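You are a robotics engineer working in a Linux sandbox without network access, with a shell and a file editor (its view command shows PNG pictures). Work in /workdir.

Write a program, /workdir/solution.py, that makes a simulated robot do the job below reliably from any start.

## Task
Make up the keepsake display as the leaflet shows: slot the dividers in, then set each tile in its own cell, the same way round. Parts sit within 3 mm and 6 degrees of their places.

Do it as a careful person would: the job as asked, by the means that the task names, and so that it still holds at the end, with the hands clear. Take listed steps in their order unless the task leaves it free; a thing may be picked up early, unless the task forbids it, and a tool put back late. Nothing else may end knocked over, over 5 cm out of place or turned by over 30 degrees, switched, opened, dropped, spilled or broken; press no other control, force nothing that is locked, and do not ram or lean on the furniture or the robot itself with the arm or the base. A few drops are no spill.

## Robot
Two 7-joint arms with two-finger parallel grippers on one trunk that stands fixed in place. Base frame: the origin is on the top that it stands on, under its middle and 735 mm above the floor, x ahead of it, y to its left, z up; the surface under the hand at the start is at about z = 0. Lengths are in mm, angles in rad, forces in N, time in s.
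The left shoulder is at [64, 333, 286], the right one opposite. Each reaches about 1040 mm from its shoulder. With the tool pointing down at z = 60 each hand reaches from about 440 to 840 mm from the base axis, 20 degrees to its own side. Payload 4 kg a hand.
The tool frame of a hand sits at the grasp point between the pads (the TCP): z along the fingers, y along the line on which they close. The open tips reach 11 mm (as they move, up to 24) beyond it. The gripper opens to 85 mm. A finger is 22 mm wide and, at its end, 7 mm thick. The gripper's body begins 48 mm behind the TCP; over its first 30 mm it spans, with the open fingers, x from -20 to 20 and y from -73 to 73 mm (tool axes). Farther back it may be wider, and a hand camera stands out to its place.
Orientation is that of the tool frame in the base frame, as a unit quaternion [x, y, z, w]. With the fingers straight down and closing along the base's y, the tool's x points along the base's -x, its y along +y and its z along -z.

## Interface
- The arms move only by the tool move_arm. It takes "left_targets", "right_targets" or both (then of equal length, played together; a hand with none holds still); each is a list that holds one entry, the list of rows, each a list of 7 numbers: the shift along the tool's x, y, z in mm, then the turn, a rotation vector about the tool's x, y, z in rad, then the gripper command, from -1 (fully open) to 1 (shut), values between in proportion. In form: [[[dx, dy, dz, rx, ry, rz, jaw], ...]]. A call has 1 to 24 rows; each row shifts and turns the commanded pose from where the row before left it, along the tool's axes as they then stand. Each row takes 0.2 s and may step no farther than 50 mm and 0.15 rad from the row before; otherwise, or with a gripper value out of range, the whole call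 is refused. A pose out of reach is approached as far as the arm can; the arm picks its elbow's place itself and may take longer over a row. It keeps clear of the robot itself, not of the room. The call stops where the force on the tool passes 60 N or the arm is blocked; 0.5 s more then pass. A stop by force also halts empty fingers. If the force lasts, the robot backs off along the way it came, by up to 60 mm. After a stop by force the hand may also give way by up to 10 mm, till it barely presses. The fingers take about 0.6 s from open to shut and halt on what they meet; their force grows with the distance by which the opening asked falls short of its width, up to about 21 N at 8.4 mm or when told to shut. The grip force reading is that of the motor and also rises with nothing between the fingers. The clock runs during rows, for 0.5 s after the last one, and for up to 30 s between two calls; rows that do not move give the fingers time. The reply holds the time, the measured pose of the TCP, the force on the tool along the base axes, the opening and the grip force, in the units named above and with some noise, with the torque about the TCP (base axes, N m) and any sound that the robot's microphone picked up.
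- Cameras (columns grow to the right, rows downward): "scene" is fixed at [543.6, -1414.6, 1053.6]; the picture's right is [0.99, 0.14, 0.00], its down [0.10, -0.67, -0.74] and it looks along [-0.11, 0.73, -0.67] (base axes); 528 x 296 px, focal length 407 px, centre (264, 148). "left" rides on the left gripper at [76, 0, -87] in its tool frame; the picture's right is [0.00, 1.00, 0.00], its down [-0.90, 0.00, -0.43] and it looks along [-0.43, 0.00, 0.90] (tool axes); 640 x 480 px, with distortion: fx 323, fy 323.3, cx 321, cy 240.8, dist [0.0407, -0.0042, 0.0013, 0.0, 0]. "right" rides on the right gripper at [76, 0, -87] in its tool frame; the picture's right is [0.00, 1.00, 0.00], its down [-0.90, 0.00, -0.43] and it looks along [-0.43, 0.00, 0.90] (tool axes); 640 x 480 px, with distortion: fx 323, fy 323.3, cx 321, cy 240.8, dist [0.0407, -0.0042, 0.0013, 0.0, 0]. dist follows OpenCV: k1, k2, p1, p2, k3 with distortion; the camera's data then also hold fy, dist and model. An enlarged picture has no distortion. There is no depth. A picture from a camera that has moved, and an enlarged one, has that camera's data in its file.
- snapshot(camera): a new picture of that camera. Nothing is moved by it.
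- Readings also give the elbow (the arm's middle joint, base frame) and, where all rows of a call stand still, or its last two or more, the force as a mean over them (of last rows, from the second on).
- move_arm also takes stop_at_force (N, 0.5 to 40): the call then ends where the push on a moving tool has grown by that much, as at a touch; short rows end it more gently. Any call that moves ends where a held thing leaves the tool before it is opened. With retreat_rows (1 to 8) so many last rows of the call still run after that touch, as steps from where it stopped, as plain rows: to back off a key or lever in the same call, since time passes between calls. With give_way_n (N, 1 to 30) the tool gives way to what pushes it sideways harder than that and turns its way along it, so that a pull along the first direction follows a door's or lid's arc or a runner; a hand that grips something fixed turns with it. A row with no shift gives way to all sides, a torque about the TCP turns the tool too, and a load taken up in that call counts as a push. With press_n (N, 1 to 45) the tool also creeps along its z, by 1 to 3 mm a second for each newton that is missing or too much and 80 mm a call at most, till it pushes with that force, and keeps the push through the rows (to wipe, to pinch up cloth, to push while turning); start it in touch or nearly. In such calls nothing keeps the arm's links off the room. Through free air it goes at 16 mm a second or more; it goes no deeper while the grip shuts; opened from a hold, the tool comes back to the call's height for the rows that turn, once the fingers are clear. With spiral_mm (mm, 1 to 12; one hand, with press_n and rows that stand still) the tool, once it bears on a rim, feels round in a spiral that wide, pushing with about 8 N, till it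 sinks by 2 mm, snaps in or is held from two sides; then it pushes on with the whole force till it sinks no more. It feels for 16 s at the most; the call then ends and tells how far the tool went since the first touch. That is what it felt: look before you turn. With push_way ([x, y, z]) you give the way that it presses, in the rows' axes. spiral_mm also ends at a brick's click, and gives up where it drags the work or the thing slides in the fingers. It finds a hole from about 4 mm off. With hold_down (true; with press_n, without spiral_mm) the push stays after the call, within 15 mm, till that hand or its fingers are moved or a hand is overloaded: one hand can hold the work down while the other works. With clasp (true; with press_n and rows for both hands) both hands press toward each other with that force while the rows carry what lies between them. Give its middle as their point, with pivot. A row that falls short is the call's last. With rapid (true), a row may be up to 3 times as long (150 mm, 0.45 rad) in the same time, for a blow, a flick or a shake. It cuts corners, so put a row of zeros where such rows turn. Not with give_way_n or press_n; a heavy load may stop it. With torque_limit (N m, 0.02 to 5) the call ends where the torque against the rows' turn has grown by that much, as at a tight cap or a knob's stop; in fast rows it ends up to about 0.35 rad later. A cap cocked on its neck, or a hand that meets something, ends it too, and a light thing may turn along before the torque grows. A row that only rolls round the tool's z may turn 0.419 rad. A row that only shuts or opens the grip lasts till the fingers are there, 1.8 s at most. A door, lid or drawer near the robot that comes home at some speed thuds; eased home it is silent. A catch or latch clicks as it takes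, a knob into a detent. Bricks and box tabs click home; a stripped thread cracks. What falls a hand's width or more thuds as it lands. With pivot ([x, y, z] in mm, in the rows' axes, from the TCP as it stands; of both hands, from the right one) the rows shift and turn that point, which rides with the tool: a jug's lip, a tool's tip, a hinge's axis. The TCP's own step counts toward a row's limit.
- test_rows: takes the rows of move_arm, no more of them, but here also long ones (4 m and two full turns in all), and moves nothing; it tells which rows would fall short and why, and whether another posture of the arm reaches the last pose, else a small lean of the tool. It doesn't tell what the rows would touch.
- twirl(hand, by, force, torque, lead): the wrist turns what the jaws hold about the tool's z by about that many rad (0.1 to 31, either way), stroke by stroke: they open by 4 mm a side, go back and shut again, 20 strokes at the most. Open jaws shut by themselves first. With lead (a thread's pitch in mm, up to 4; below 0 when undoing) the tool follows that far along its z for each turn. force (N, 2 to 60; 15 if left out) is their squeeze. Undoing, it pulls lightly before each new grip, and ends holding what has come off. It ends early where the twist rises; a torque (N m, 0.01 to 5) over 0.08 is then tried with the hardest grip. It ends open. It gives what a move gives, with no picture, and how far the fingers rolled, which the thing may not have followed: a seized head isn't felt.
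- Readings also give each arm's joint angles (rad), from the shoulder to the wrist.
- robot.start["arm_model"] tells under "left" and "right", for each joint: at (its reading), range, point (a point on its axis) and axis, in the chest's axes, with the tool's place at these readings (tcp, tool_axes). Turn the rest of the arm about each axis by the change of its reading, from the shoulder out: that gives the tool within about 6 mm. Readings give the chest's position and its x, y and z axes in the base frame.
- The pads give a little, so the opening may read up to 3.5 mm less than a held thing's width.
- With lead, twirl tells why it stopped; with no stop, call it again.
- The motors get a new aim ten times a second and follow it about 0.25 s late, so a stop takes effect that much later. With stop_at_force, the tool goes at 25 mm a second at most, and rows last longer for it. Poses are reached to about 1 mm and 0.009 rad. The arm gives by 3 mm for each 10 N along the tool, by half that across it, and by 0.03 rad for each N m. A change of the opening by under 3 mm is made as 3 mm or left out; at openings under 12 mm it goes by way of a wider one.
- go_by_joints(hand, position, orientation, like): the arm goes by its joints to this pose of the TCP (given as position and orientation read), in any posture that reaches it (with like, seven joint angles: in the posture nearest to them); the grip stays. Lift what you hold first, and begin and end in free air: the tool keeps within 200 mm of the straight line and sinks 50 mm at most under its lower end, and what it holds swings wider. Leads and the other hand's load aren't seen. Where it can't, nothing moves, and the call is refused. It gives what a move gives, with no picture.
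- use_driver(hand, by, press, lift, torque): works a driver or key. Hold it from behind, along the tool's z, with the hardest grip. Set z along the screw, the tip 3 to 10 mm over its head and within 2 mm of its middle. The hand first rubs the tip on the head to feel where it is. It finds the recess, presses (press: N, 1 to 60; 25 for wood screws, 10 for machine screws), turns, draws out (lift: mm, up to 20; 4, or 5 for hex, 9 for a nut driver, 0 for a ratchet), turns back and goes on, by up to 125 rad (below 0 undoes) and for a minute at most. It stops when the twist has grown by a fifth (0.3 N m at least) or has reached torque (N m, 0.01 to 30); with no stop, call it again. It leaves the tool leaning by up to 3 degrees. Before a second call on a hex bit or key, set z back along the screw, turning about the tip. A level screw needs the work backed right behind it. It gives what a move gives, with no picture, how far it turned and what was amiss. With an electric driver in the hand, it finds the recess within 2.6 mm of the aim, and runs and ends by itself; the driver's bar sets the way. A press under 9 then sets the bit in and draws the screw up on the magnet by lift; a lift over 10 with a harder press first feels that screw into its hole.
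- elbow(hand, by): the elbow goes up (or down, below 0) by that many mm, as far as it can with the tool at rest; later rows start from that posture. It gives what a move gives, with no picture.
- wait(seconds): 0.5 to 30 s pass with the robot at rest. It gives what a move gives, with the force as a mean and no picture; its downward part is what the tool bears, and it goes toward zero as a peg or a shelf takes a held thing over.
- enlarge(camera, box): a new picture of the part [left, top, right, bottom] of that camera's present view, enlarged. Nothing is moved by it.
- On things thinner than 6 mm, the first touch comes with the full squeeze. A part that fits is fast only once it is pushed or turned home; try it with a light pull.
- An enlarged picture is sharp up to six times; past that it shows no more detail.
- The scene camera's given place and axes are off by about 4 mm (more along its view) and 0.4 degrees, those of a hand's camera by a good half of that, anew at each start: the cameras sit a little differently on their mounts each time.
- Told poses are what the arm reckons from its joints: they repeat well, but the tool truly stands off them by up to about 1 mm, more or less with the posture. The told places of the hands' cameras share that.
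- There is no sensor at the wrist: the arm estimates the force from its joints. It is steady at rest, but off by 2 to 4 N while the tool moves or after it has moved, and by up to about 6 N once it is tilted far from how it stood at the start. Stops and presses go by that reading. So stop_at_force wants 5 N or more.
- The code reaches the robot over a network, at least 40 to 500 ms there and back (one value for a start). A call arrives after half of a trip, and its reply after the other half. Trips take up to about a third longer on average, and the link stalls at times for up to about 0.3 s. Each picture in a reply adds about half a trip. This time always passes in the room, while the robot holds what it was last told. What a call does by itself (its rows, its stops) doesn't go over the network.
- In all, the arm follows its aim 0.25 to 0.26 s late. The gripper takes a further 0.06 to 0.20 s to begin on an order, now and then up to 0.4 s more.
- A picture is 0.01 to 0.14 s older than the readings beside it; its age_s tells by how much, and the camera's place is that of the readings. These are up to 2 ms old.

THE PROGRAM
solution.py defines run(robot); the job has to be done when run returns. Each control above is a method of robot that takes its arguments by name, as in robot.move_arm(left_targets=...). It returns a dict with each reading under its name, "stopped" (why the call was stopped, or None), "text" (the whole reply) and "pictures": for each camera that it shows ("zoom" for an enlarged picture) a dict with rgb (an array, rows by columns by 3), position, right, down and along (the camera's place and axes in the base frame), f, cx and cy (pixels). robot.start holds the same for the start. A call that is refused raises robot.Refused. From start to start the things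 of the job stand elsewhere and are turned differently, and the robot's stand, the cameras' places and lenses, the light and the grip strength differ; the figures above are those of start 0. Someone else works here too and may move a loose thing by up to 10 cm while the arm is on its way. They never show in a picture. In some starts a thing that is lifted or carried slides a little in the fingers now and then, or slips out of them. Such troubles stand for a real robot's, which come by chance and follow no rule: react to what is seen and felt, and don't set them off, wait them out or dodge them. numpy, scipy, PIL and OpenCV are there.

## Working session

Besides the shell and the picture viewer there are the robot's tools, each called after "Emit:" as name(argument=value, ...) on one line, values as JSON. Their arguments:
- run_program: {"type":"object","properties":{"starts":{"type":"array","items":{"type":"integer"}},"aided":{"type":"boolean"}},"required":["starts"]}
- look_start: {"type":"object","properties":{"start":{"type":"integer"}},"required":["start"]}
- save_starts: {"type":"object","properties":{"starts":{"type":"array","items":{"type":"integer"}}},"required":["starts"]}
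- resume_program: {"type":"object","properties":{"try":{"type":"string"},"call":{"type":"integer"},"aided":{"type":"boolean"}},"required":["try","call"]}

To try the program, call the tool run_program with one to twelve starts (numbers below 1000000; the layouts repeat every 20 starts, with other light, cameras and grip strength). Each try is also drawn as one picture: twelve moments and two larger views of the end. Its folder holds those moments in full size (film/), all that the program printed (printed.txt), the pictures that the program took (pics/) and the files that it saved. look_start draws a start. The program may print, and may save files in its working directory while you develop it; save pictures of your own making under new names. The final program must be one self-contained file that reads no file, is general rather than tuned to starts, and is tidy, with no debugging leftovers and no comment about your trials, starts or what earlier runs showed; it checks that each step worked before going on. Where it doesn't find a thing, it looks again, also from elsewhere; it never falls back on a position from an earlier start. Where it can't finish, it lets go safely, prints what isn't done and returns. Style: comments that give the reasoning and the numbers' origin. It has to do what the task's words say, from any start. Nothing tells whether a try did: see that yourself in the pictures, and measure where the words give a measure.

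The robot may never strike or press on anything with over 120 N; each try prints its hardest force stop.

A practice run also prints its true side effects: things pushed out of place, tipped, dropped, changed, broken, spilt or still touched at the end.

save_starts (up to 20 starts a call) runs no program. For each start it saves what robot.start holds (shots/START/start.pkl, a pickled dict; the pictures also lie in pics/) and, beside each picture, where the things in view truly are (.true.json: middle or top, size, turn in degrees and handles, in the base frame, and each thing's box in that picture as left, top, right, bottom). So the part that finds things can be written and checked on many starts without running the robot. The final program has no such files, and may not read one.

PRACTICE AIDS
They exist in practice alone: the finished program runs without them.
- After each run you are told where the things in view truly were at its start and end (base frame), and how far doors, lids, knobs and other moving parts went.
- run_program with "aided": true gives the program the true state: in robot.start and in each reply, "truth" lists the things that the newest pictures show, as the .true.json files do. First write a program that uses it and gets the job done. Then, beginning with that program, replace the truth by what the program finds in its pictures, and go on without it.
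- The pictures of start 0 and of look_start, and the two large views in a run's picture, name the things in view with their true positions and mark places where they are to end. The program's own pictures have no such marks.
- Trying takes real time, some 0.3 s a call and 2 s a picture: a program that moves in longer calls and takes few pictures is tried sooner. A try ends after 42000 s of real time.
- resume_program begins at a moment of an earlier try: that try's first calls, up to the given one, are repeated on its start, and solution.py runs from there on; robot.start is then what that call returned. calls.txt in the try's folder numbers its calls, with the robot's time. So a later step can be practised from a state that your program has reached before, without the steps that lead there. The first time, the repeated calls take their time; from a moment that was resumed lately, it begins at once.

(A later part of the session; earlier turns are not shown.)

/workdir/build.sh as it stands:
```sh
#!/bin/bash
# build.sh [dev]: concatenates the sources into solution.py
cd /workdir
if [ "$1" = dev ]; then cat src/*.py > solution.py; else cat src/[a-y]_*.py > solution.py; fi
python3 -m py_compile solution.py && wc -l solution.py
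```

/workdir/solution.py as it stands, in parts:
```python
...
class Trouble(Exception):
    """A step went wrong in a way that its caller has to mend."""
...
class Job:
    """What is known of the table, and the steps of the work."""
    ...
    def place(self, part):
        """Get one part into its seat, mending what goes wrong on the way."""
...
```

Emit:
run_program(starts=[200,201,202,203,204,205,206,207,208,209])

```text
start 200: the program ran to its end; ended at 756 s after 445 calls; force stops 0; side effects: none; picture: runs/027_start200/film.png
truly, at the start (base frame, mm): long divider middle [110.0, -187.0, 21.0], turned -45.0 degrees; cotton reel tile middle [361.0, -486.0, 28.0], turned 106.0 degrees; wooden house tile middle [663.0, -426.0, 26.0], turned 29.0 degrees; thimble tile middle [694.0, -494.0, 27.0], turned -40.0 degrees; wooden star tile middle [573.0, -361.0, 26.0], turned -45.0 degrees; holiday photo tile middle [436.0, -597.0, 24.0], turned -16.0 degrees; wooden heart tile middle [563.0, -700.0, 26.0], turned -135.0 degrees; paper rose tile middle [694.0, -616.0, 21.0], turned 55.0 degrees; toy block tile middle [802.0, -493.0, 24.0], turned -48.0 degrees; party cork tile middle [513.0, -488.0, 29.0], turned -6.0 degrees; keepsake display leaflet middle [575.0, -111.0, 133.0], turned -45.0 degrees; keepsake frame middle [385.0, -301.0, 24.0], turned -45.0 degrees; project board middle [385.0, -301.0, 10.0], turned -45.0 degrees
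truly, at the end (base frame, mm): long divider middle [365.0, -321.0, 26.0], turned -45.0 degrees; long divider middle [407.0, -279.0, 26.0], turned -45.0 degrees; short divider middle [414.0, -327.0, 26.0], turned -135.0 degrees; short divider middle [359.0, -272.0, 26.0], turned 45.0 degrees; cotton reel tile middle [378.0, -214.0, 33.0], turned -45.0 degrees; wooden house tile middle [425.0, -261.0, 31.0], turned -45.0 degrees; thimble tile middle [473.0, -309.0, 32.0], turned -45.0 degrees; wooden star tile middle [339.0, -252.0, 31.0], turned -45.0 degrees; holiday photo tile middle [386.0, -299.0, 31.0], turned -45.0 degrees; wooden heart tile middle [434.0, -347.0, 31.0], turned -45.0 degrees; paper rose tile middle [299.0, -291.0, 31.0], turned -44.0 degrees; toy block tile middle [347.0, -338.0, 31.0], turned 135.0 degrees; party cork tile middle [395.0, -386.0, 34.0], turned 136.0 degrees
The display is made up.

start 201: the program ran to its end; ended at 750 s after 437 calls; force stops 0; side effects: none; picture: runs/027_start201/film.png
truly, at the start (base frame, mm): long divider middle [110.0, -187.0, 21.0], turned -45.0 degrees; long divider middle [159.0, -138.0, 21.0], turned -45.0 degrees; short divider middle [209.0, -88.0, 21.0], turned -45.0 degrees; short divider middle [258.0, -39.0, 21.0], turned -45.0 degrees; cotton reel tile middle [373.0, -482.0, 28.0], turned 11.0 degrees; wooden house tile middle [727.0, -400.0, 24.0], turned 66.0 degrees; thimble tile middle [658.0, -593.0, 27.0], turned 64.0 degrees; wooden star tile middle [470.0, -474.0, 26.0], turned -46.0 degrees; holiday photo tile middle [539.0, -691.0, 25.0], turned 150.0 degrees; wooden heart tile middle [442.0, -605.0, 23.0], turned -148.0 degrees; paper rose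 tile middle [771.0, -516.0, 25.0], turned -9.0 degrees; toy block tile middle [580.0, -495.0, 26.0], turned -45.0 degrees; party cork tile middle [527.0, -420.0, 29.0], turned -25.0 degrees; keepsake display leaflet middle [575.0, -111.0, 133.0], turned -45.0 degrees; keepsake frame middle [385.0, -301.0, 24.0], turned -45.0 degrees; project board middle [385.0, -301.0, 10.0], turned -45.0 degrees
truly, at the end (base frame, mm): long divider middle [406.0, -279.0, 26.0], turned -45.0 degrees; long divider middle [364.0, -321.0, 26.0], turned -45.0 degrees; short divider middle [358.0, -272.0, 26.0], turned 45.0 degrees; short divider middle [413.0, -328.0, 26.0], turned 45.0 degrees; cotton reel tile middle [376.0, -214.0, 33.0], turned -45.0 degrees; wooden house tile middle [424.0, -261.0, 31.0], turned -45.0 degrees; thimble tile middle [472.0, -309.0, 32.0], turned 134.0 degrees; wooden star tile middle [338.0, -252.0, 31.0], turned -45.0 degrees; holiday photo tile middle [385.0, -301.0, 31.0], turned -45.0 degrees; wooden heart tile middle [432.0, -348.0, 31.0], turned -45.0 degrees; paper rose tile middle [298.0, -291.0, 31.0], turned -45.0 degrees; toy block tile middle [346.0, -339.0, 31.0], turned -45.0 degrees; party cork tile middle [393.0, -386.0, 34.0], turned -45.0 degrees
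The display is made up.

start 202: the program ran to its end; ended at 633 s after 428 calls; force stops 0; side effects: none; picture: runs/027_start202/film.png
truly, at the start (base frame, mm): long divider middle [110.0, -187.0, 21.0], turned -45.0 degrees; long divider middle [159.0, -138.0, 21.0], turned -45.0 degrees; short divider middle [209.0, -88.0, 21.0], turned -45.0 degrees; short divider middle [258.0, -39.0, 21.0], turned -45.0 degrees; cotton reel tile middle [291.0, -528.0, 19.0], turned 169.0 degrees; wooden house tile middle [643.0, -431.0, 26.0], turned -45.0 degrees; thimble tile middle [728.0, -520.0, 27.0], turned -143.0 degrees; wooden star tile middle [573.0, -361.0, 26.0], turned -45.0 degrees; holiday photo tile middle [529.0, -668.0, 26.0], turned 16.0 degrees; wooden heart tile middle [611.0, -627.0, 26.0], turned -50.0 degrees; paper rose tile middle [742.0, -417.0, 24.0], turned 83.0 degrees; toy block tile middle [549.0, -477.0, 26.0], turned 164.0 degrees; party cork tile middle [497.0, -398.0, 29.0], turned -39.0 degrees; keepsake display leaflet middle [597.0, -119.0, 133.0], turned -45.0 degrees; keepsake frame middle [385.0, -301.0, 24.0], turned -45.0 degrees; project board middle [385.0, -301.0, 10.0], turned -45.0 degrees
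truly, at the end (base frame, mm): long divider middle [407.0, -279.0, 26.0], turned -45.0 degrees; long divider middle [364.0, -322.0, 26.0], turned -45.0 degrees; short divider middle [358.0, -273.0, 26.0], turned 45.0 degrees; short divider middle [413.0, -328.0, 26.0], turned 45.0 degrees; cotton reel tile middle [376.0, -214.0, 33.0], turned 135.0 degrees; wooden house tile middle [425.0, -261.0, 31.0], turned -45.0 degrees; thimble tile middle [471.0, -308.0, 32.0], turned -45.0 degrees; wooden star tile middle [338.0, -253.0, 31.0], turned -45.0 degrees; holiday photo tile middle [386.0, -300.0, 31.0], turned -45.0 degrees; wooden heart tile middle [433.0, -347.0, 31.0], turned -45.0 degrees; paper rose tile middle [299.0, -292.0, 31.0], turned -45.0 degrees; toy block tile middle [346.0, -340.0, 31.0], turned 135.0 degrees; party cork tile middle [393.0, -386.0, 34.0], turned -45.0 degrees
The display is made up.

start 203: the program ran to its end; ended at 826 s after 446 calls; force stops 0; side effects: none; picture: runs/027_start203/film.png
truly, at the start (base frame, mm): long divider middle [110.0, -187.0, 21.0], turned -45.0 degrees; long divider middle [159.0, -138.0, 21.0], turned -45.0 degrees; short divider middle [209.0, -88.0, 21.0], turned -45.0 degrees; short divider middle [258.0, -39.0, 21.0], turned -45.0 degrees; cotton reel tile middle [254.0, -490.0, 19.0], turned 131.0 degrees; wooden house tile middle [643.0, -431.0, 26.0], turned -45.0 degrees; thimble tile middle [677.0, -525.0, 27.0], turned -88.0 degrees; wooden star tile middle [604.0, -356.0, 26.0], turned -140.0 degrees; holiday photo tile middle [478.0, -566.0, 26.0], turned -64.0 degrees; wooden heart tile middle [619.0, -659.0, 26.0], turned 150.0 degrees; paper rose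 tile middle [763.0, -459.0, 26.0], turned -110.0 degrees; toy block tile middle [556.0, -459.0, 26.0], turned 117.0 degrees; party cork tile middle [487.0, -216.0, 29.0], turned 144.0 degrees; keepsake display leaflet middle [575.0, -111.0, 133.0], turned -45.0 degrees; keepsake frame middle [385.0, -301.0, 24.0], turned -45.0 degrees; project board middle [385.0, -301.0, 10.0], turned -45.0 degrees
truly, at the end (base frame, mm): long divider middle [407.0, -279.0, 26.0], turned -45.0 degrees; long divider middle [364.0, -321.0, 26.0], turned -45.0 degrees; short divider middle [358.0, -272.0, 26.0], turned 45.0 degrees; short divider middle [413.0, -328.0, 26.0], turned -135.0 degrees; cotton reel tile middle [377.0, -213.0, 33.0], turned 135.0 degrees; wooden house tile middle [424.0, -261.0, 31.0], turned -45.0 degrees; thimble tile middle [472.0, -308.0, 32.0], turned -45.0 degrees; wooden star tile middle [338.0, -252.0, 31.0], turned -45.0 degrees; holiday photo tile middle [386.0, -300.0, 31.0], turned -45.0 degrees; wooden heart tile middle [433.0, -348.0, 31.0], turned -45.0 degrees; paper rose tile middle [299.0, -291.0, 31.0], turned -45.0 degrees; toy block tile middle [346.0, -339.0, 31.0], turned 135.0 degrees; party cork tile middle [394.0, -387.0, 34.0], turned -45.0 degrees
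The display is made up.

start 204: the program ran to its end; ended at 647 s after 446 calls; force stops 0; side effects: none; picture: runs/027_start204/film.png
truly, at the start (base frame, mm): long divider middle [110.0, -187.0, 21.0], turned -45.0 degrees; long divider middle [159.0, -138.0, 21.0], turned -45.0 degrees; short divider middle [209.0, -88.0, 21.0], turned -45.0 degrees; short divider middle [258.0, -39.0, 21.0], turned -45.0 degrees; cotton reel tile middle [425.0, -593.0, 25.0], turned 165.0 degrees; wooden house tile middle [657.0, -443.0, 26.0], turned -150.0 degrees; thimble tile middle [648.0, -564.0, 27.0], turned -45.0 degrees; wooden star tile middle [489.0, -405.0, 26.0], turned 43.0 degrees; holiday photo tile middle [434.0, -482.0, 26.0], turned -60.0 degrees; wooden heart tile middle [550.0, -720.0, 23.0], turned -7.0 degrees; paper rose tile middle [754.0, -501.0, 26.0], turned -167.0 degrees; toy block tile middle [566.0, -485.0, 26.0], turned -74.0 degrees; party cork tile middle [547.0, -275.0, 29.0], turned 148.0 degrees; keepsake display leaflet middle [572.0, -95.0, 133.0], turned -45.0 degrees; keepsake frame middle [385.0, -301.0, 24.0], turned -45.0 degrees; project board middle [385.0, -301.0, 10.0], turned -45.0 degrees
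truly, at the end (base frame, mm): long divider middle [364.0, -321.0, 26.0], turned -45.0 degrees; long divider middle [406.0, -279.0, 26.0], turned -45.0 degrees; short divider middle [358.0, -272.0, 26.0], turned 45.0 degrees; short divider middle [413.0, -328.0, 26.0], turned 45.0 degrees; cotton reel tile middle [376.0, -214.0, 33.0], turned -45.0 degrees; wooden house tile middle [425.0, -261.0, 31.0], turned -45.0 degrees; thimble tile middle [471.0, -308.0, 32.0], turned -45.0 degrees; wooden star tile middle [339.0, -253.0, 31.0], turned -45.0 degrees; holiday photo tile middle [385.0, -300.0, 31.0], turned -45.0 degrees; wooden heart tile middle [432.0, -348.0, 31.0], turned -45.0 degrees; paper rose tile middle [299.0, -292.0, 31.0], turned -43.0 degrees; toy block tile middle [345.0, -339.0, 31.0], turned -45.0 degrees; party cork tile middle [393.0, -386.0, 34.0], turned -45.0 degrees
The display is made up.

start 205: the program ran to its end; ended at 656 s after 434 calls; force stops 0; side effects: none; picture: runs/027_start205/film.png
truly, at the start (base frame, mm): long divider middle [110.0, -187.0, 21.0], turned -45.0 degrees; long divider middle [159.0, -138.0, 21.0], turned -45.0 degrees; short divider middle [209.0, -88.0, 21.0], turned -45.0 degrees; short divider middle [258.0, -39.0, 21.0], turned -45.0 degrees; cotton reel tile middle [459.0, -599.0, 28.0], turned -135.0 degrees; wooden house tile middle [634.0, -607.0, 26.0], turned 54.0 degrees; thimble tile middle [691.0, -364.0, 24.0], turned 151.0 degrees; wooden star tile middle [573.0, -361.0, 26.0], turned -45.0 degrees; holiday photo tile middle [213.0, -465.0, 17.0], turned -122.0 degrees; wooden heart tile middle [439.0, -707.0, 17.0], turned -8.0 degrees; paper rose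 tile middle [801.0, -500.0, 22.0], turned 122.0 degrees; toy block tile middle [622.0, -496.0, 26.0], turned -126.0 degrees; party cork tile middle [509.0, -424.0, 29.0], turned -45.0 degrees; keepsake display leaflet middle [575.0, -111.0, 133.0], turned -45.0 degrees; keepsake frame middle [385.0, -301.0, 24.0], turned -45.0 degrees; project board middle [385.0, -301.0, 10.0], turned -45.0 degrees
truly, at the end (base frame, mm): long divider middle [407.0, -279.0, 26.0], turned -45.0 degrees; long divider middle [365.0, -321.0, 26.0], turned -45.0 degrees; short divider middle [414.0, -327.0, 26.0], turned -135.0 degrees; short divider middle [358.0, -272.0, 26.0], turned 45.0 degrees; cotton reel tile middle [377.0, -213.0, 33.0], turned -45.0 degrees; wooden house tile middle [424.0, -261.0, 31.0], turned -45.0 degrees; thimble tile middle [472.0, -308.0, 32.0], turned -45.0 degrees; wooden star tile middle [339.0, -252.0, 31.0], turned -45.0 degrees; holiday photo tile middle [386.0, -299.0, 31.0], turned -45.0 degrees; wooden heart tile middle [433.0, -347.0, 31.0], turned -45.0 degrees; paper rose tile middle [299.0, -292.0, 31.0], turned -46.0 degrees; toy block tile middle [347.0, -339.0, 31.0], turned -45.0 degrees; party cork tile middle [394.0, -385.0, 34.0], turned -45.0 degrees
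The display is made up.

start 206: the program ran to its end; ended at 861 s after 523 calls; force stops 0; side effects: none; picture: runs/027_start206/film.png
truly, at the start (base frame, mm): long divider middle [110.0, -187.0, 21.0], turned -45.0 degrees; long divider middle [159.0, -138.0, 21.0], turned -45.0 degrees; short divider middle [209.0, -88.0, 21.0], turned -45.0 degrees; short divider middle [258.0, -39.0, 21.0], turned -45.0 degrees; cotton reel tile middle [309.0, -466.0, 26.0], turned 162.0 degrees; wooden house tile middle [719.0, -395.0, 24.0], turned -180.0 degrees; thimble tile middle [680.0, -578.0, 27.0], turned 5.0 degrees; wooden star tile middle [580.0, -344.0, 26.0], turned -13.0 degrees; holiday photo tile middle [426.0, -612.0, 22.0], turned -5.0 degrees; wooden heart tile middle [603.0, -693.0, 24.0], turned -139.0 degrees; paper rose tile middle [787.0, -452.0, 22.0], turned 117.0 degrees; toy block tile middle [605.0, -464.0, 26.0], turned -68.0 degrees; party cork tile middle [494.0, -424.0, 29.0], turned -79.0 degrees; keepsake display leaflet middle [575.0, -111.0, 133.0], turned -45.0 degrees; keepsake frame middle [385.0, -301.0, 24.0], turned -45.0 degrees; project board middle [385.0, -301.0, 10.0], turned -45.0 degrees
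truly, at the end (base frame, mm): long divider middle [407.0, -279.0, 26.0], turned 135.0 degrees; long divider middle [364.0, -321.0, 26.0], turned -45.0 degrees; short divider middle [358.0, -272.0, 26.0], turned 45.0 degrees; short divider middle [413.0, -328.0, 26.0], turned 45.0 degrees; cotton reel tile middle [377.0, -213.0, 33.0], turned 135.0 degrees; wooden house tile middle [425.0, -261.0, 31.0], turned -45.0 degrees; thimble tile middle [472.0, -309.0, 32.0], turned -45.0 degrees; wooden star tile middle [338.0, -252.0, 31.0], turned -45.0 degrees; holiday photo tile middle [386.0, -300.0, 31.0], turned -45.0 degrees; wooden heart tile middle [433.0, -348.0, 31.0], turned -45.0 degrees; paper rose tile middle [299.0, -292.0, 31.0], turned -45.0 degrees; toy block tile middle [346.0, -339.0, 31.0], turned -45.0 degrees; party cork tile middle [394.0, -387.0, 34.0], turned -45.0 degrees
Trying again: the long divider does not go in.
The display is made up.

start 207: the program ran to its end; ended at 665 s after 452 calls; force stops 0; side effects: none; picture: runs/027_start207/film.png
truly, at the start (base frame, mm): long divider middle [110.0, -187.0, 21.0], turned -45.0 degrees; long divider middle [159.0, -138.0, 21.0], turned -45.0 degrees; short divider middle [209.0, -88.0, 21.0], turned -45.0 degrees; short divider middle [258.0, -39.0, 21.0], turned -45.0 degrees; cotton reel tile middle [556.0, -630.0, 28.0], turned 46.0 degrees; wooden house tile middle [658.0, -408.0, 26.0], turned 122.0 degrees; thimble tile middle [717.0, -577.0, 25.0], turned -19.0 degrees; wooden star tile middle [540.0, -392.0, 26.0], turned 161.0 degrees; holiday photo tile middle [431.0, -590.0, 24.0], turned -149.0 degrees; wooden heart tile middle [333.0,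 -497.0, 23.0], turned -128.0 degrees; paper rose tile middle [735.0, -465.0, 26.0], turned -119.0 degrees; toy block tile middle [593.0, -524.0, 26.0], turned 133.0 degrees; party cork tile middle [473.0, -431.0, 29.0], turned 140.0 degrees; keepsake display leaflet middle [605.0, -137.0, 133.0], turned -45.0 degrees; keepsake frame middle [385.0, -301.0, 24.0], turned -45.0 degrees; project board middle [385.0, -301.0, 10.0], turned -45.0 degrees
truly, at the end (base frame, mm): long divider middle [365.0, -321.0, 26.0], turned -45.0 degrees; long divider middle [407.0, -279.0, 26.0], turned -45.0 degrees; short divider middle [358.0, -273.0, 26.0], turned 45.0 degrees; short divider middle [414.0, -328.0, 26.0], turned 45.0 degrees; cotton reel tile middle [378.0, -214.0, 33.0], turned 135.0 degrees; wooden house tile middle [425.0, -261.0, 31.0], turned -45.0 degrees; thimble tile middle [472.0, -308.0, 32.0], turned -45.0 degrees; wooden star tile middle [339.0, -253.0, 31.0], turned -44.0 degrees; holiday photo tile middle [385.0, -300.0, 31.0], turned -45.0 degrees; wooden heart tile middle [433.0, -348.0, 31.0], turned -45.0 degrees; paper rose tile middle [299.0, -292.0, 31.0], turned -45.0 degrees; toy block tile middle [347.0, -339.0, 31.0], turned 135.0 degrees; party cork tile middle [394.0, -387.0, 34.0], turned -45.0 degrees
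Trying again: the cotton reel is not where it was seen.
The display is made up.

start 208: the program ran to its end; ended at 837 s after 540 calls; force stops 0; side effects: none; picture: runs/027_start208/film.png
truly, at the start (base frame, mm): long divider middle [110.0, -187.0, 21.0], turned -45.0 degrees; long divider middle [159.0, -138.0, 21.0], turned -45.0 degrees; short divider middle [209.0, -88.0, 21.0], turned -45.0 degrees; cotton reel tile middle [491.0, -522.0, 28.0], turned 70.0 degrees; wooden house tile middle [747.0, -542.0, 25.0], turned -25.0 degrees; thimble tile middle [706.0, -418.0, 27.0], turned -40.0 degrees; wooden star tile middle [573.0, -361.0, 26.0], turned -45.0 degrees; holiday photo tile middle [494.0, -646.0, 25.0], turned 161.0 degrees; wooden heart tile middle [596.0, -702.0, 24.0], turned -166.0 degrees; paper rose tile middle [785.0, -458.0, 23.0], turned -103.0 degrees; toy block tile middle [610.0, -472.0, 26.0], turned -144.0 degrees; party cork tile middle [509.0, -424.0, 29.0], turned -45.0 degrees; keepsake display leaflet middle [575.0, -111.0, 133.0], turned -45.0 degrees; keepsake frame middle [385.0, -301.0, 24.0], turned -45.0 degrees; project board middle [385.0, -301.0, 10.0], turned -45.0 degrees
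truly, at the end (base frame, mm): long divider middle [407.0, -279.0, 26.0], turned -45.0 degrees; long divider middle [365.0, -321.0, 26.0], turned -45.0 degrees; short divider middle [413.0, -328.0, 26.0], turned -135.0 degrees; short divider middle [358.0, -273.0, 26.0], turned -135.0 degrees; cotton reel tile middle [377.0, -214.0, 33.0], turned 135.0 degrees; wooden house tile middle [425.0, -261.0, 31.0], turned -45.0 degrees; thimble tile middle [472.0, -309.0, 32.0], turned -45.0 degrees; wooden star tile middle [339.0, -253.0, 31.0], turned -45.0 degrees; holiday photo tile middle [385.0, -300.0, 31.0], turned -45.0 degrees; wooden heart tile middle [433.0, -348.0, 31.0], turned -45.0 degrees; paper rose tile middle [300.0, -291.0, 31.0], turned -46.0 degrees; toy block tile middle [347.0, -339.0, 31.0], turned -45.0 degrees; party cork tile middle [395.0, -387.0, 34.0], turned 135.0 degrees
Trying again: the left hand did not arrive (stopped in row 9 (left hand): the held thing left the tool; the commanded pose is now the measured one).
Trying again: the short divider has slipped out.
Trying again: the short divider does not show round there.
Trying again: the star is not between the fingers.
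The display is made up.

start 209: the program ran to its end; ended at 748 s after 500 calls; force stops 0; side effects: none; picture: runs/027_start209/film.png
truly, at the start (base frame, mm): long divider middle [110.0, -187.0, 21.0], turned -45.0 degrees; long divider middle [159.0, -138.0, 21.0], turned -45.0 degrees; short divider middle [209.0, -88.0, 21.0], turned -45.0 degrees; short divider middle [258.0, -39.0, 21.0], turned -45.0 degrees; cotton reel tile middle [355.0, -527.0, 24.0], turned 49.0 degrees; wooden house tile middle [643.0, -431.0, 26.0], turned -45.0 degrees; thimble tile middle [665.0, -600.0, 27.0], turned -60.0 degrees; wooden star tile middle [550.0, -341.0, 26.0], turned -55.0 degrees; holiday photo tile middle [593.0, -677.0, 26.0], turned 71.0 degrees; wooden heart tile middle [320.0, -427.0, 26.0], turned 67.0 degrees; paper rose tile middle [762.0, -457.0, 26.0], turned 115.0 degrees; toy block tile middle [580.0, -495.0, 26.0], turned -45.0 degrees; party cork tile middle [511.0, -446.0, 29.0], turned -35.0 degrees; keepsake display leaflet middle [575.0, -111.0, 133.0], turned -45.0 degrees; keepsake frame middle [385.0, -301.0, 24.0], turned -45.0 degrees; project board middle [385.0, -301.0, 10.0], turned -45.0 degrees
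truly, at the end (base frame, mm): long divider middle [406.0, -279.0, 26.0], turned -45.0 degrees; long divider middle [364.0, -321.0, 26.0], turned -45.0 degrees; short divider middle [412.0, -328.0, 26.0], turned -135.0 degrees; short divider middle [357.0, -273.0, 26.0], turned 45.0 degrees; cotton reel tile middle [377.0, -214.0, 33.0], turned 135.0 degrees; wooden house tile middle [424.0, -262.0, 31.0], turned -45.0 degrees; thimble tile middle [471.0, -310.0, 32.0], turned 135.0 degrees; wooden star tile middle [337.0, -253.0, 31.0], turned -45.0 degrees; holiday photo tile middle [385.0, -300.0, 31.0], turned -45.0 degrees; wooden heart tile middle [433.0, -348.0, 31.0], turned -46.0 degrees; paper rose tile middle [299.0, -291.0, 31.0], turned -45.0 degrees; toy block tile middle [346.0, -339.0, 31.0], turned 135.0 degrees; party cork tile middle [393.0, -386.0, 34.0], turned -45.0 degrees
Trying again: the right hand did not arrive (stopped in row 4 (right hand): the held thing left the tool; the commanded pose is now the measured one).
The display is made up.
```

```bash
cd /workdir; ls runs/027_start208 runs/027_start208/film; cat runs/027_start206/printed.txt | tail -5
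```

```text
runs/027_start208:
calls.txt
film
film.png
pics
printed.txt
solution.py

runs/027_start208/film:
00_0s.png
01_26s.png
02_58s.png
03_84s.png
04_143s.png
05_191s.png
06_270s.png
07_343s.png
08_478s.png
09_593s.png
10_770s.png
11_837s.png
Trying again: the long divider does not go in.
The display is made up.
```

View /workdir/runs/027_start208/film.png

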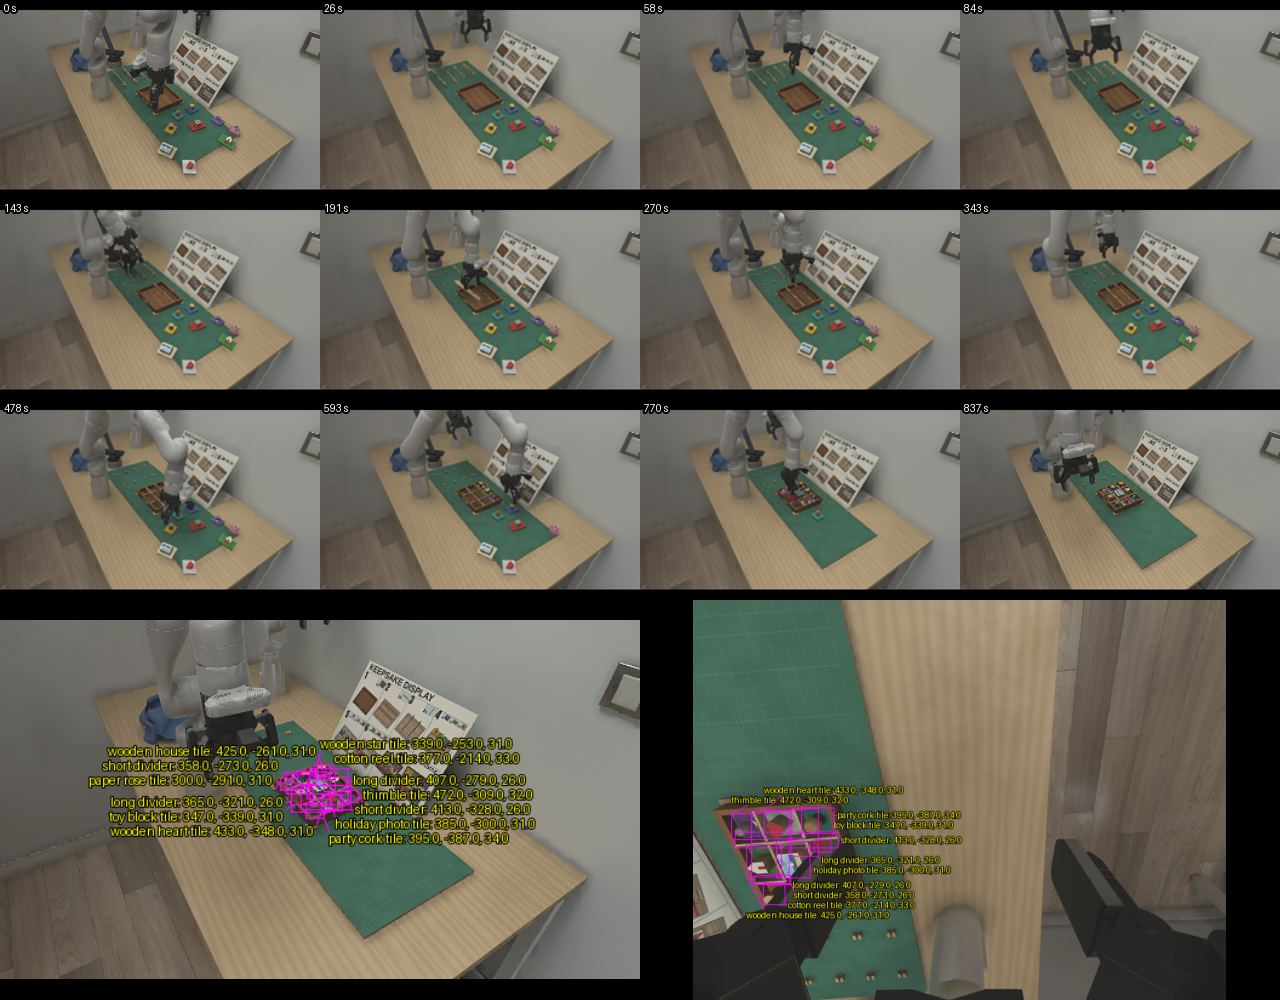

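```bash
cd /workdir && sed -n 30,110p runs/027_start206/calls.txt | cut -c1-170; ls runs/027_start206/pics | head -100 | grep png | tr '\n' ' '; ls v | head -50
```

```text
30 69.8 s move_arm
31 70.1 s snapshot
32 71.3 s move_arm
33 73.8 s go_by_joints
34 76.2 s move_arm
35 76.5 s snapshot
36 77.7 s move_arm
37 81.0 s go_by_joints
38 86.1 s move_arm
39 86.4 s snapshot
40 88.4 s move_arm
41 90.4 s go_by_joints
42 93.0 s move_arm
43 93.2 s snapshot
44 113.0 s move_arm
45 113.2 s enlarge
46 115.0 s move_arm
47 115.3 s enlarge
48 117.8 s move_arm
49 119.2 s move_arm
50 121.7 s move_arm
51 123.0 s move_arm
52 124.6 s move_arm
53 128.2 s move_arm
54 132.2 s go_by_joints
55 132.5 s enlarge
56 133.0 s enlarge
57 135.5 s move_arm
58 135.8 s enlarge
59 136.4 s enlarge
60 138.3 s move_arm
61 139.5 s move_arm
62 141.7 s move_arm
63 142.0 s enlarge
64 142.5 s enlarge
65 145.9 s move_arm
66 146.2 s enlarge
67 146.6 s enlarge
68 148.8 s move_arm
69 149.1 s enlarge
70 149.6 s enlarge
71 151.5 s move_arm
72 152.8 s move_arm
73 155.1 s move_arm
74 155.3 s enlarge
75 155.8 s enlarge
76 158.4 s move_arm
77 158.7 s enlarge
78 159.2 s enlarge
79 161.5 s move_arm
80 161.8 s enlarge
81 162.3 s enlarge
82 164.3 s move_arm
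83 166.6 s move_arm
84 166.9 s enlarge
85 167.4 s enlarge
86 170.1 s move_arm
87 170.4 s enlarge
88 170.8 s enlarge
89 173.1 s move_arm
90 173.4 s enlarge
91 173.9 s enlarge
92 175.9 s move_arm
93 177.1 s move_arm
94 179.0 s move_arm
95 179.3 s enlarge
96 179.8 s enlarge
97 182.3 s move_arm
98 182.7 s enlarge
99 183.1 s enlarge
100 185.5 s move_arm
101 185.8 s enlarge
102 186.3 s enlarge
103 188.2 s move_arm
104 190.3 s move_arm
105 190.6 s enlarge
106 191.1 s enlarge
107 193.9 s move_arm
108 194.1 s enlarge
109 194.6 s enlarge
110 197.0 s move_arm
000_left.png 000_right.png 000_scene.png 009_scene.png 010_left.png 011_right.png 013_right.png 019_zoom.png 022_zoom.png 024_zoom.png 030_zoom.png 033_zoom.png 035_zoom.png 041_right.png 046_right.png 051_right.png 056_right.png 059_zoom.png 061_zoom.png 071_zoom.png 072_zoom.png 075_zoom.png 076_zoom.png 080_zoom.png 081_zoom.png 084_zoom.png 085_zoom.png 087_zoom.png 088_zoom.png 093_zoom.png 094_zoom.png 096_zoom.png 097_zoom.png 099_zoom.png 100_zoom.png 104_zoom.png 105_zoom.png 107_zoom.png 108_zoom.png 111_zoom.png 112_zoom.png 116_zoom.png 117_zoom.png 120_zoom.png 121_zoom.png 123_zoom.png 124_zoom.png 127_zoom.png 128_zoom.png 131_zoom.png a.png
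b.png
scenes0.png
scenes1.png
```

```bash
cd /workdir && python3 - <<'E'
from PIL import Image
fs=['075','076','080','081']
ims=[Image.open(f'runs/027_start206/pics/{f}_zoom.png').convert('RGB').resize((720,540)) for f in fs]
W=Image.new('RGB',(1440,1080))
for i,m in enumerate(ims): W.paste(m,(720*(i%2),540*(i//2)))
W.save('v/a.png')
E
```

```text
(no output)
```

View /workdir/v/a.png

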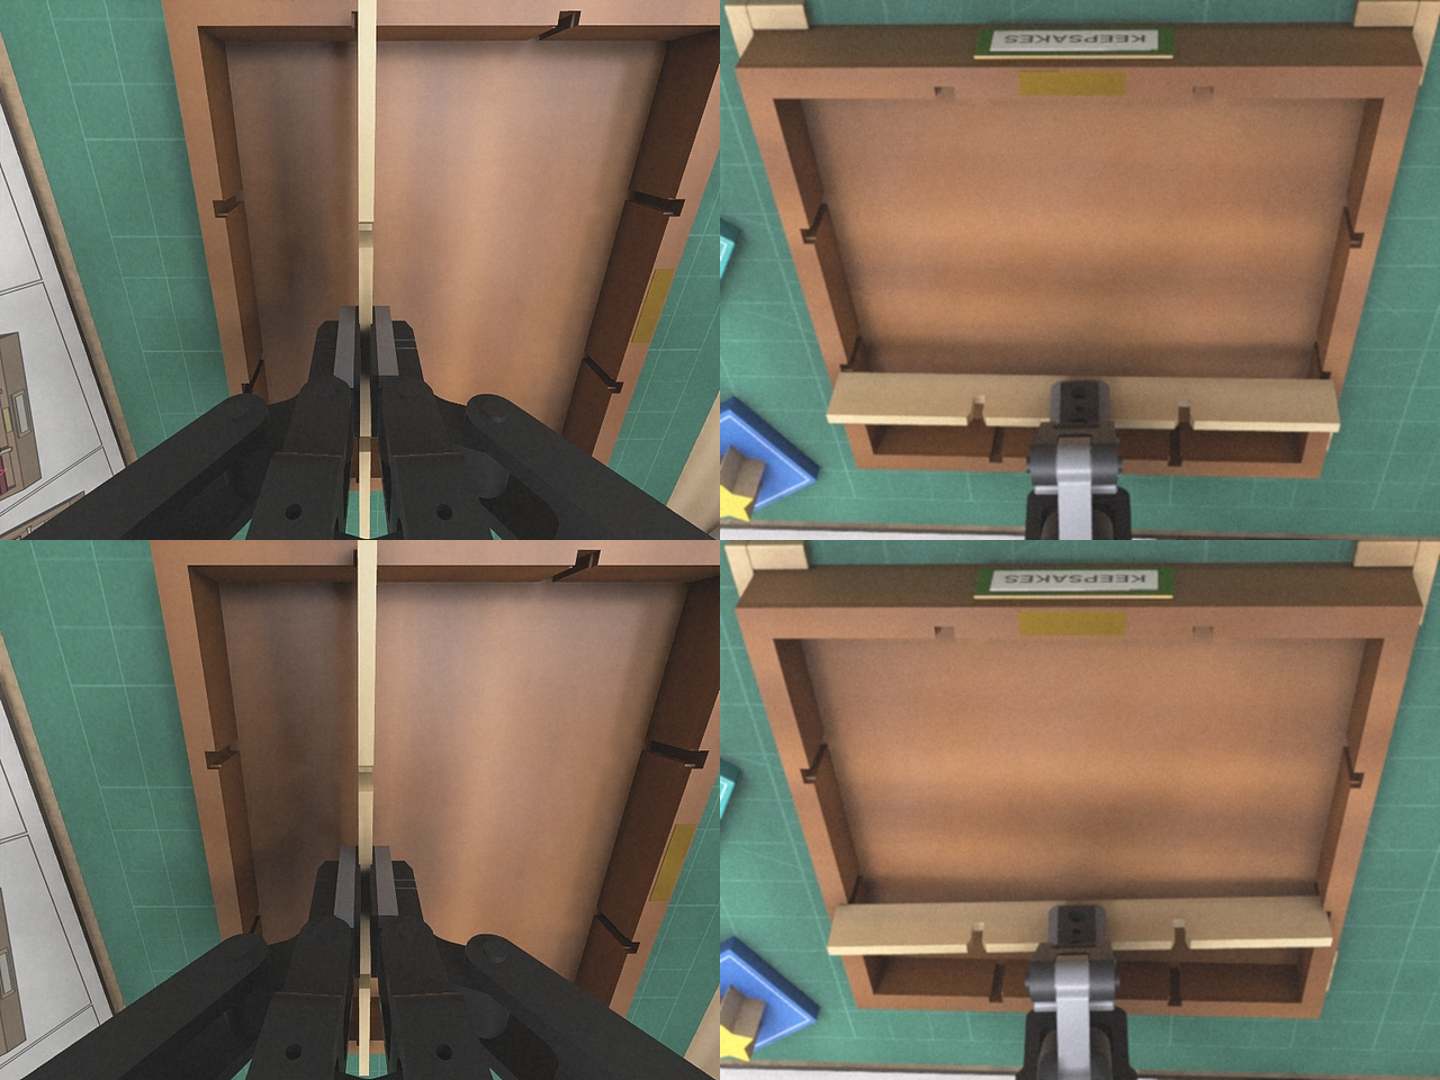

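```bash
cd /workdir && cp solution.py final_ctx8a.py && ./build.sh dev && cat >> solution.py <<'E'
_pa0 = Job.place_all
def _pa(self, parts):
    self.place(parts[0]); raise Trouble('stop')
Job.place_all = _pa
E
```

```text
2177 solution.py
```

Emit:
run_program(starts=[206])

```text
start 206: the program ran to its end; ended at 157 s after 73 calls; force stops 0; side effects: none; picture: runs/028_start206/film.png
truly, at the start (base frame, mm): long divider middle [110.0, -187.0, 21.0], turned -45.0 degrees; long divider middle [159.0, -138.0, 21.0], turned -45.0 degrees; short divider middle [209.0, -88.0, 21.0], turned -45.0 degrees; short divider middle [258.0, -39.0, 21.0], turned -45.0 degrees; cotton reel tile middle [309.0, -466.0, 26.0], turned 162.0 degrees; wooden house tile middle [719.0, -395.0, 24.0], turned -180.0 degrees; thimble tile middle [680.0, -578.0, 27.0], turned 5.0 degrees; wooden star tile middle [580.0, -344.0, 26.0], turned -13.0 degrees; holiday photo tile middle [426.0, -612.0, 22.0], turned -5.0 degrees; wooden heart tile middle [603.0, -693.0, 24.0], turned -139.0 degrees; paper rose tile middle [787.0, -452.0, 22.0], turned 117.0 degrees; toy block tile middle [605.0, -464.0, 26.0], turned -68.0 degrees; party cork tile middle [494.0, -424.0, 29.0], turned -79.0 degrees; keepsake display leaflet middle [575.0, -111.0, 133.0], turned -45.0 degrees; keepsake frame middle [385.0, -301.0, 24.0], turned -45.0 degrees; project board middle [385.0, -301.0, 10.0], turned -45.0 degrees
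truly, at the end (base frame, mm): long divider middle [110.0, -187.0, 21.0], turned -45.0 degrees; long divider middle [406.0, -279.0, 26.0], turned -45.0 degrees; short divider middle [209.0, -88.0, 21.0], turned -45.0 degrees; short divider middle [258.0, -39.0, 21.0], turned -45.0 degrees; cotton reel tile middle [309.0, -466.0, 26.0], turned 162.0 degrees; wooden house tile middle [719.0, -395.0, 24.0], turned -180.0 degrees; thimble tile middle [680.0, -578.0, 27.0], turned 5.0 degrees; wooden star tile middle [580.0, -344.0, 26.0], turned -13.0 degrees; holiday photo tile middle [426.0, -612.0, 22.0], turned -5.0 degrees; wooden heart tile middle [603.0, -693.0, 24.0], turned -139.0 degrees; paper rose tile middle [787.0, -452.0, 22.0], turned 117.0 degrees; toy block tile middle [605.0, -464.0, 26.0], turned -68.0 degrees; party cork tile middle [494.0, -424.0, 29.0], turned -79.0 degrees
Giving up: stop.
Not done: long divider, short divider, short divider, cotton reel, house, thimble, star, photo, heart, rose, toy block,
```

```bash
cd /workdir && grep "calib" runs/028_start206/log.txt; sed -n '/== long/,$p' runs/028_start206/log.txt | cut -c1-200 | head -50; cat dev.py; cat runs/027_start206/pics/075_zoom.json
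```

```text
  calib [ 385.65 -300.65   38.  ] [  0.05  -0.07 -45.08] [-0.97 -0.34  3.12] [-0.04 -0.1  -0.05] 0.90
  calib [ 386.01 -299.79   38.  ] [  0.1   -0.03 -45.14] [ 0.62 -1.98 -1.11] [-0.17 -0.08 -0.04] 0.89
== long divider real 74
    mv l 10 [ 141.6 -127.2  119.9] e [-0.59  0.1   0.05] 4.0 F [1.7 0.1 0.5] op 85.3 0.0   
   fit measure [14] [ 0.44 -0.55 -0.17] [0.   0.02 0.02] 0.87
  plan left ('F', 4.0, 0.06, 'tool tilt 5')
    mv l 2 [ 155.7 -134.2   87.3] e [0.06 0.08 0.28] 2.2 F [ 0.  -0.2 -0.4] op 85.3 0.1   
   fit take [15] [ 0.11 -0.34 -0.18] [ 0.01 -0.    0.02] 0.87
    mv l 2 [ 155.2 -134.5   87.7] e [-0.44 -0.22  0.68] 1.2 F [ 0.2 -1.2 -0.6] op 20.0 0.1   
    mv l 3 [ 156.8 -135.6   63.9] e [-0.1   0.22  0.26] 3.2 F [-0.2  0.2  1.4] op 20.0 0.1   
    mv l 8 [ 158.  -137.1   41.6] e [-0.23  0.06 -0.12] 2.2 F [ 0.7 -0.4  1.2] op 20.0 0.2 {'stop_at_force': 8}  
    mv l 2 [ 157.9 -136.9   41.9] e [-0.33  0.26  0.18] 2.2 F [0.7 0.1 1.3] op 3.9 37.6   
    mv l 4 [ 158.  -137.5   58.3] e [-0.23 -0.34  0.58] 1.4 F [-0.6 -2.  -2.1] op 3.9 37.0 {'stop_at_force': 8}  
    mv l 9 [ 405.9 -278.7   88.6] e [ 0.27 -0.48  1.02] 2.4 F [ 1.  -0.1 -0.1] op 3.9 37.0   
    swing r True [ 294.87 -368.93  287.55] [ 0.53 -0.47 -0.35] tilt 28 
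      frame 16 [ 0.08  0.04 -0.22] [ 0.    0.01 -0.01]
      frame 17 [ 0.36 -0.46  0.63] [-0.  0.  0.]
   fit sight [16, 17] [-0.13  0.3  -0.42] [-0.5   0.09  0.  ] 0.85
    mv l 2 [ 405.  -278.7   76. ] e [-0.53 -0.09  0.22] 5.6 F [ 1.  -1.3  0.3] op 3.9 37.4 {'stop_at_force': 8}  
      frame 18 [0.02 0.04 0.05] [-0.    0.01 -0.02]
      frame 19 [ 0.37 -0.46  0.66] [0.   0.   0.01]
   fit sight [18, 19] [0.35 0.05 1.37] [ 0.28 -0.01  0.01] 0.86
    mv l 1 [ 405.3 -278.6   72.5] e [ 0.07 -0.27 -0.18] 4.7 F [ 1.9 -0.9  1. ] op 3.9 37.4   
    mv l 7 [ 405.3 -278.4   63.8] e [ 0.07 -0.07  0.12] 5.6 F [ 0.5 -1.2  1.1] op 3.9 37.7 {'stop_at_force': 6}  
      frame 20 [ 0.03  0.02 -0.17] [ 0.    0.   -0.02]
      frame 21 [ 0.47 -0.47  0.65] [-0.    0.   -0.01]
   fit sight [20, 21] [-0.23 -0.32 -0.43] [0.26 0.03 0.04] 0.85
    mv l 9 [ 405.  -278.4   47. ] e [-0.23 -0.07  1.02] 2.9 F [-0.1 -1.4  3.4] op 3.9 37.3 {'stop_at_force': 20}  
    mv l 2 [ 405.1 -278.3   46.1] e [-0.13  0.03  0.12] 2.9 F [-0.2 -0.4  0.5] op 10.9 0.0   
    mv l 3 [ 404.3 -277.5   65.9] e [ 0.42 -0.31 -0.  ] 2.9 F [-0.5  0.1 -1.5] op 10.9 0.0   
    mv l 1 [ 403.9 -277.1  101. ] e [0.02 0.09 0.1 ] 4.7 F [ 0.2 -0.2  0.4] op 85.3 0.0   
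  let go [ 406.29 -279.64   37.99] [  0.03  -0.05 -45.23] tilt 0
      frame 22 [0.14 0.07 0.13] [-0.01 -0.01 -0.02]
      frame 23 [ 0.44 -0.5   0.66] [-0.    0.   -0.01]
   fit shows_seated [22, 23] [-0.29 -0.14  0.04] [-0.27  0.03 -0.04] 0.74
    notch 1.68
    notch 0.38
PRINT Giving up: stop.
    mv r 1 [ 295.4 -369.4  287.2] e [ 0.53 -0.47 -0.35] 4.1 F [ 1.1 -0.2 -0.3] op 85.3 0.0   
    swing r True [ 317.12 -636.62  320.  ] [-0.02 -0.08 -0.2 ] tilt 0 
    mv l 3 [ 403.8 -276.9  200.5] e [-0.08  0.29  0.5 ] 4.7 F [ 0.9 -0.7 -1.2] op 85.3 0.1   
    swing l True [274.49 149.82 340.  ] [0.01 0.58 0.5 ] tilt 0 
PRINT Not done: long divider, short divider, short divider, cotton reel, house, thimble, star, photo, heart, rose, toy block, cork.
real 127
import pickle, glob, json, sys, time
for f in sorted(glob.glob('/workdir/src/[a-y]_*.py')): exec(compile(open(f).read(), f, 'exec'))
np.set_printoptions(precision=3, suppress=True, linewidth=170)
def overlay(view, items, scale=1):
    im = np.clip(view.image, 0, 255).astype(np.uint8)[:, :, ::-1].copy()
    if scale != 1: im = cv2.resize(im, None, fx=scale, fy=scale, interpolation=cv2.INTER_CUBIC)
    for shape, T in items:
        vis = shape.visible(T, view)
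        for p, pa in zip((view.project(apply(T, shape.points[vis])) + .5) * scale - .5, shape.painted[vis]):
            cv2.circle(im, tuple(int(x) for x in np.round(p * 16)), 14, (255, 0, 255) if pa else (0, 255, 0), -1, cv2.LINE_AA, 4)
    return im
def sheet(ims, cols, out='/workdir/v/a.png', sc=1.):
    ims = [cv2.resize(i, None, fx=sc, fy=sc, interpolation=cv2.INTER_AREA) for i in ims]
    h = max(i.shape[0] for i in ims); w = max(i.shape[1] for i in ims); rows = (len(ims) + cols - 1) // cols
    M = np.zeros((rows * h, cols * w, 3), np.uint8)
    for k, i in enumerate(ims): M[k // cols * h:k // cols * h + i.shape[0], k % cols * w:k % cols * w + i.shape[1]] = i
    cv2.imwrite(out, M)
def rectify(view, T, hx, hy, z, res):
    yy, xx = np.mgrid[hy:-hy - 1e-6:-res, -hx:hx + 1e-6:res]
    return np.clip(view.colours(apply(T, np.stack([xx, yy, xx * 0 + z], -1))), 0, 255).astype(np.uint8)[:, :, ::-1].copy()
def bundle(make, par, T, views, mount, free_mount, widths=(2, 1.2, .8, .5, .3, .25), spread=(5, 5, 5, .1, .1, .1), view_sd=(.3, .0005), fixed=()):
    """fit shape parameters, pose, mount, per-view offsets"""
    names = [k for k in par if k not in fixed]; nv = len(views); par = dict(par)
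    off = np.zeros((nv, 6)); tot = np.zeros(6)
    for w in widths:
        for v, o in zip(views, off): v.pose = nudged(v.told @ mount, o)
        sh = make(par); ms = [Marks(sh, T, v, 3 * w + .5) for v in views]
        dP = []
        for k in names:
            s2 = make({**par, k: par[k] + 1e-4}); assert len(s2.points) == len(sh.points), k
            dP.append((s2.points - sh.points) / 1e-4 @ T[:3, :3].T)
        Js = []
        for i, (m, v) in enumerate(zip(ms, views)):
            Rc = v.pose[:3, :3]; J = np.zeros((len(m.index), 12 + 6 * nv + len(names)))
            J[:, :6] = m.by_thing; J[:, 6:9] = m.by_camera[:, :3] @ Rc; J[:, 9:12] = m.by_camera[:, 3:] @ Rc
            J[:, 12 + 6 * i:18 + 6 * i] = m.by_camera
            for j, d in enumerate(dP): J[:, 12 + 6 * nv + j] = (d[m.index] * m.across).sum(1)
            Js.append(J)
        sd = np.r_[spread, np.array([3, 3, 3, .006, .006, .006]) * (1 if free_mount else 1e-5), np.tile(np.repeat(view_sd, 3), nv), np.full(len(names), 2.)]
        x0 = np.r_[tot, np.zeros(6), off.ravel(), np.zeros(len(names))]; x = np.zeros(len(sd))
        for _ in range(6):
            A = np.diag(1 / sd ** 2); b = -A @ (x0 + x); res = []
            for m, J in zip(ms, Js):
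                miss, wt = m.match(J @ x, w); res.append((miss, wt))
                A += (J.T * wt) @ J / w ** 2; b += (J.T * wt) @ miss / w ** 2
            x += np.linalg.solve(A, b)
        T = nudged(T, x[:6]); tot += x[:6]; mount = mount @ pose(x[6:9], x[9:12]); off += x[12:12 + 6 * nv].reshape(nv, 6)
        for j, k in enumerate(names): par[k] += x[12 + 6 * nv + j]
    for v, o in zip(views, off): v.pose = nudged(v.told @ mount, o)
    rms = [(round(float(np.sqrt((wt * mi ** 2).sum() / (wt.sum() + 1e-9))), 3), round(float(wt.mean()), 2) if len(wt) else 0) for mi, wt in res]
    return {k: round(float(v), 2) for k, v in par.items()}, T, mount, off, rms
def load_log(run):
    L = pickle.load(open(f'/workdir/runs/{run}/log.pkl', 'rb'))
    return {e['pic']: e for e in L if 'pic' in e}, [e for e in L if 'T0' in e]
def log_view(e, pose_=None, bl=(), bal=None):
    v = View.__new__(View); v.image = cv2.imdecode(e['rgb'], 1).astype(np.float32); v.light = 255 * (v.image / 255) ** np.float32(GAMMA)
    v.told, v.pose, v.focal, v.centre, v.lens = e['told'], e['pose'] if pose_ is None else pose_, e['focal'], e['centre'], e['lens']
    v.blockers = [Solid(*b) for b in bl]; v.balance = e['balance'] if 'balance' in e else balance_of(v.light, bal)
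    return v
{"position": [455.4, -328.9, 168.1], "right": [-0.7092, -0.705, 0.0042], "down": [-0.6496, 0.6558, 0.3847], "along": [-0.274, 0.2701, -0.923], "f": 329.9, "cx": 320.9, "cy": 241.3, "age_s": 0.039}
```

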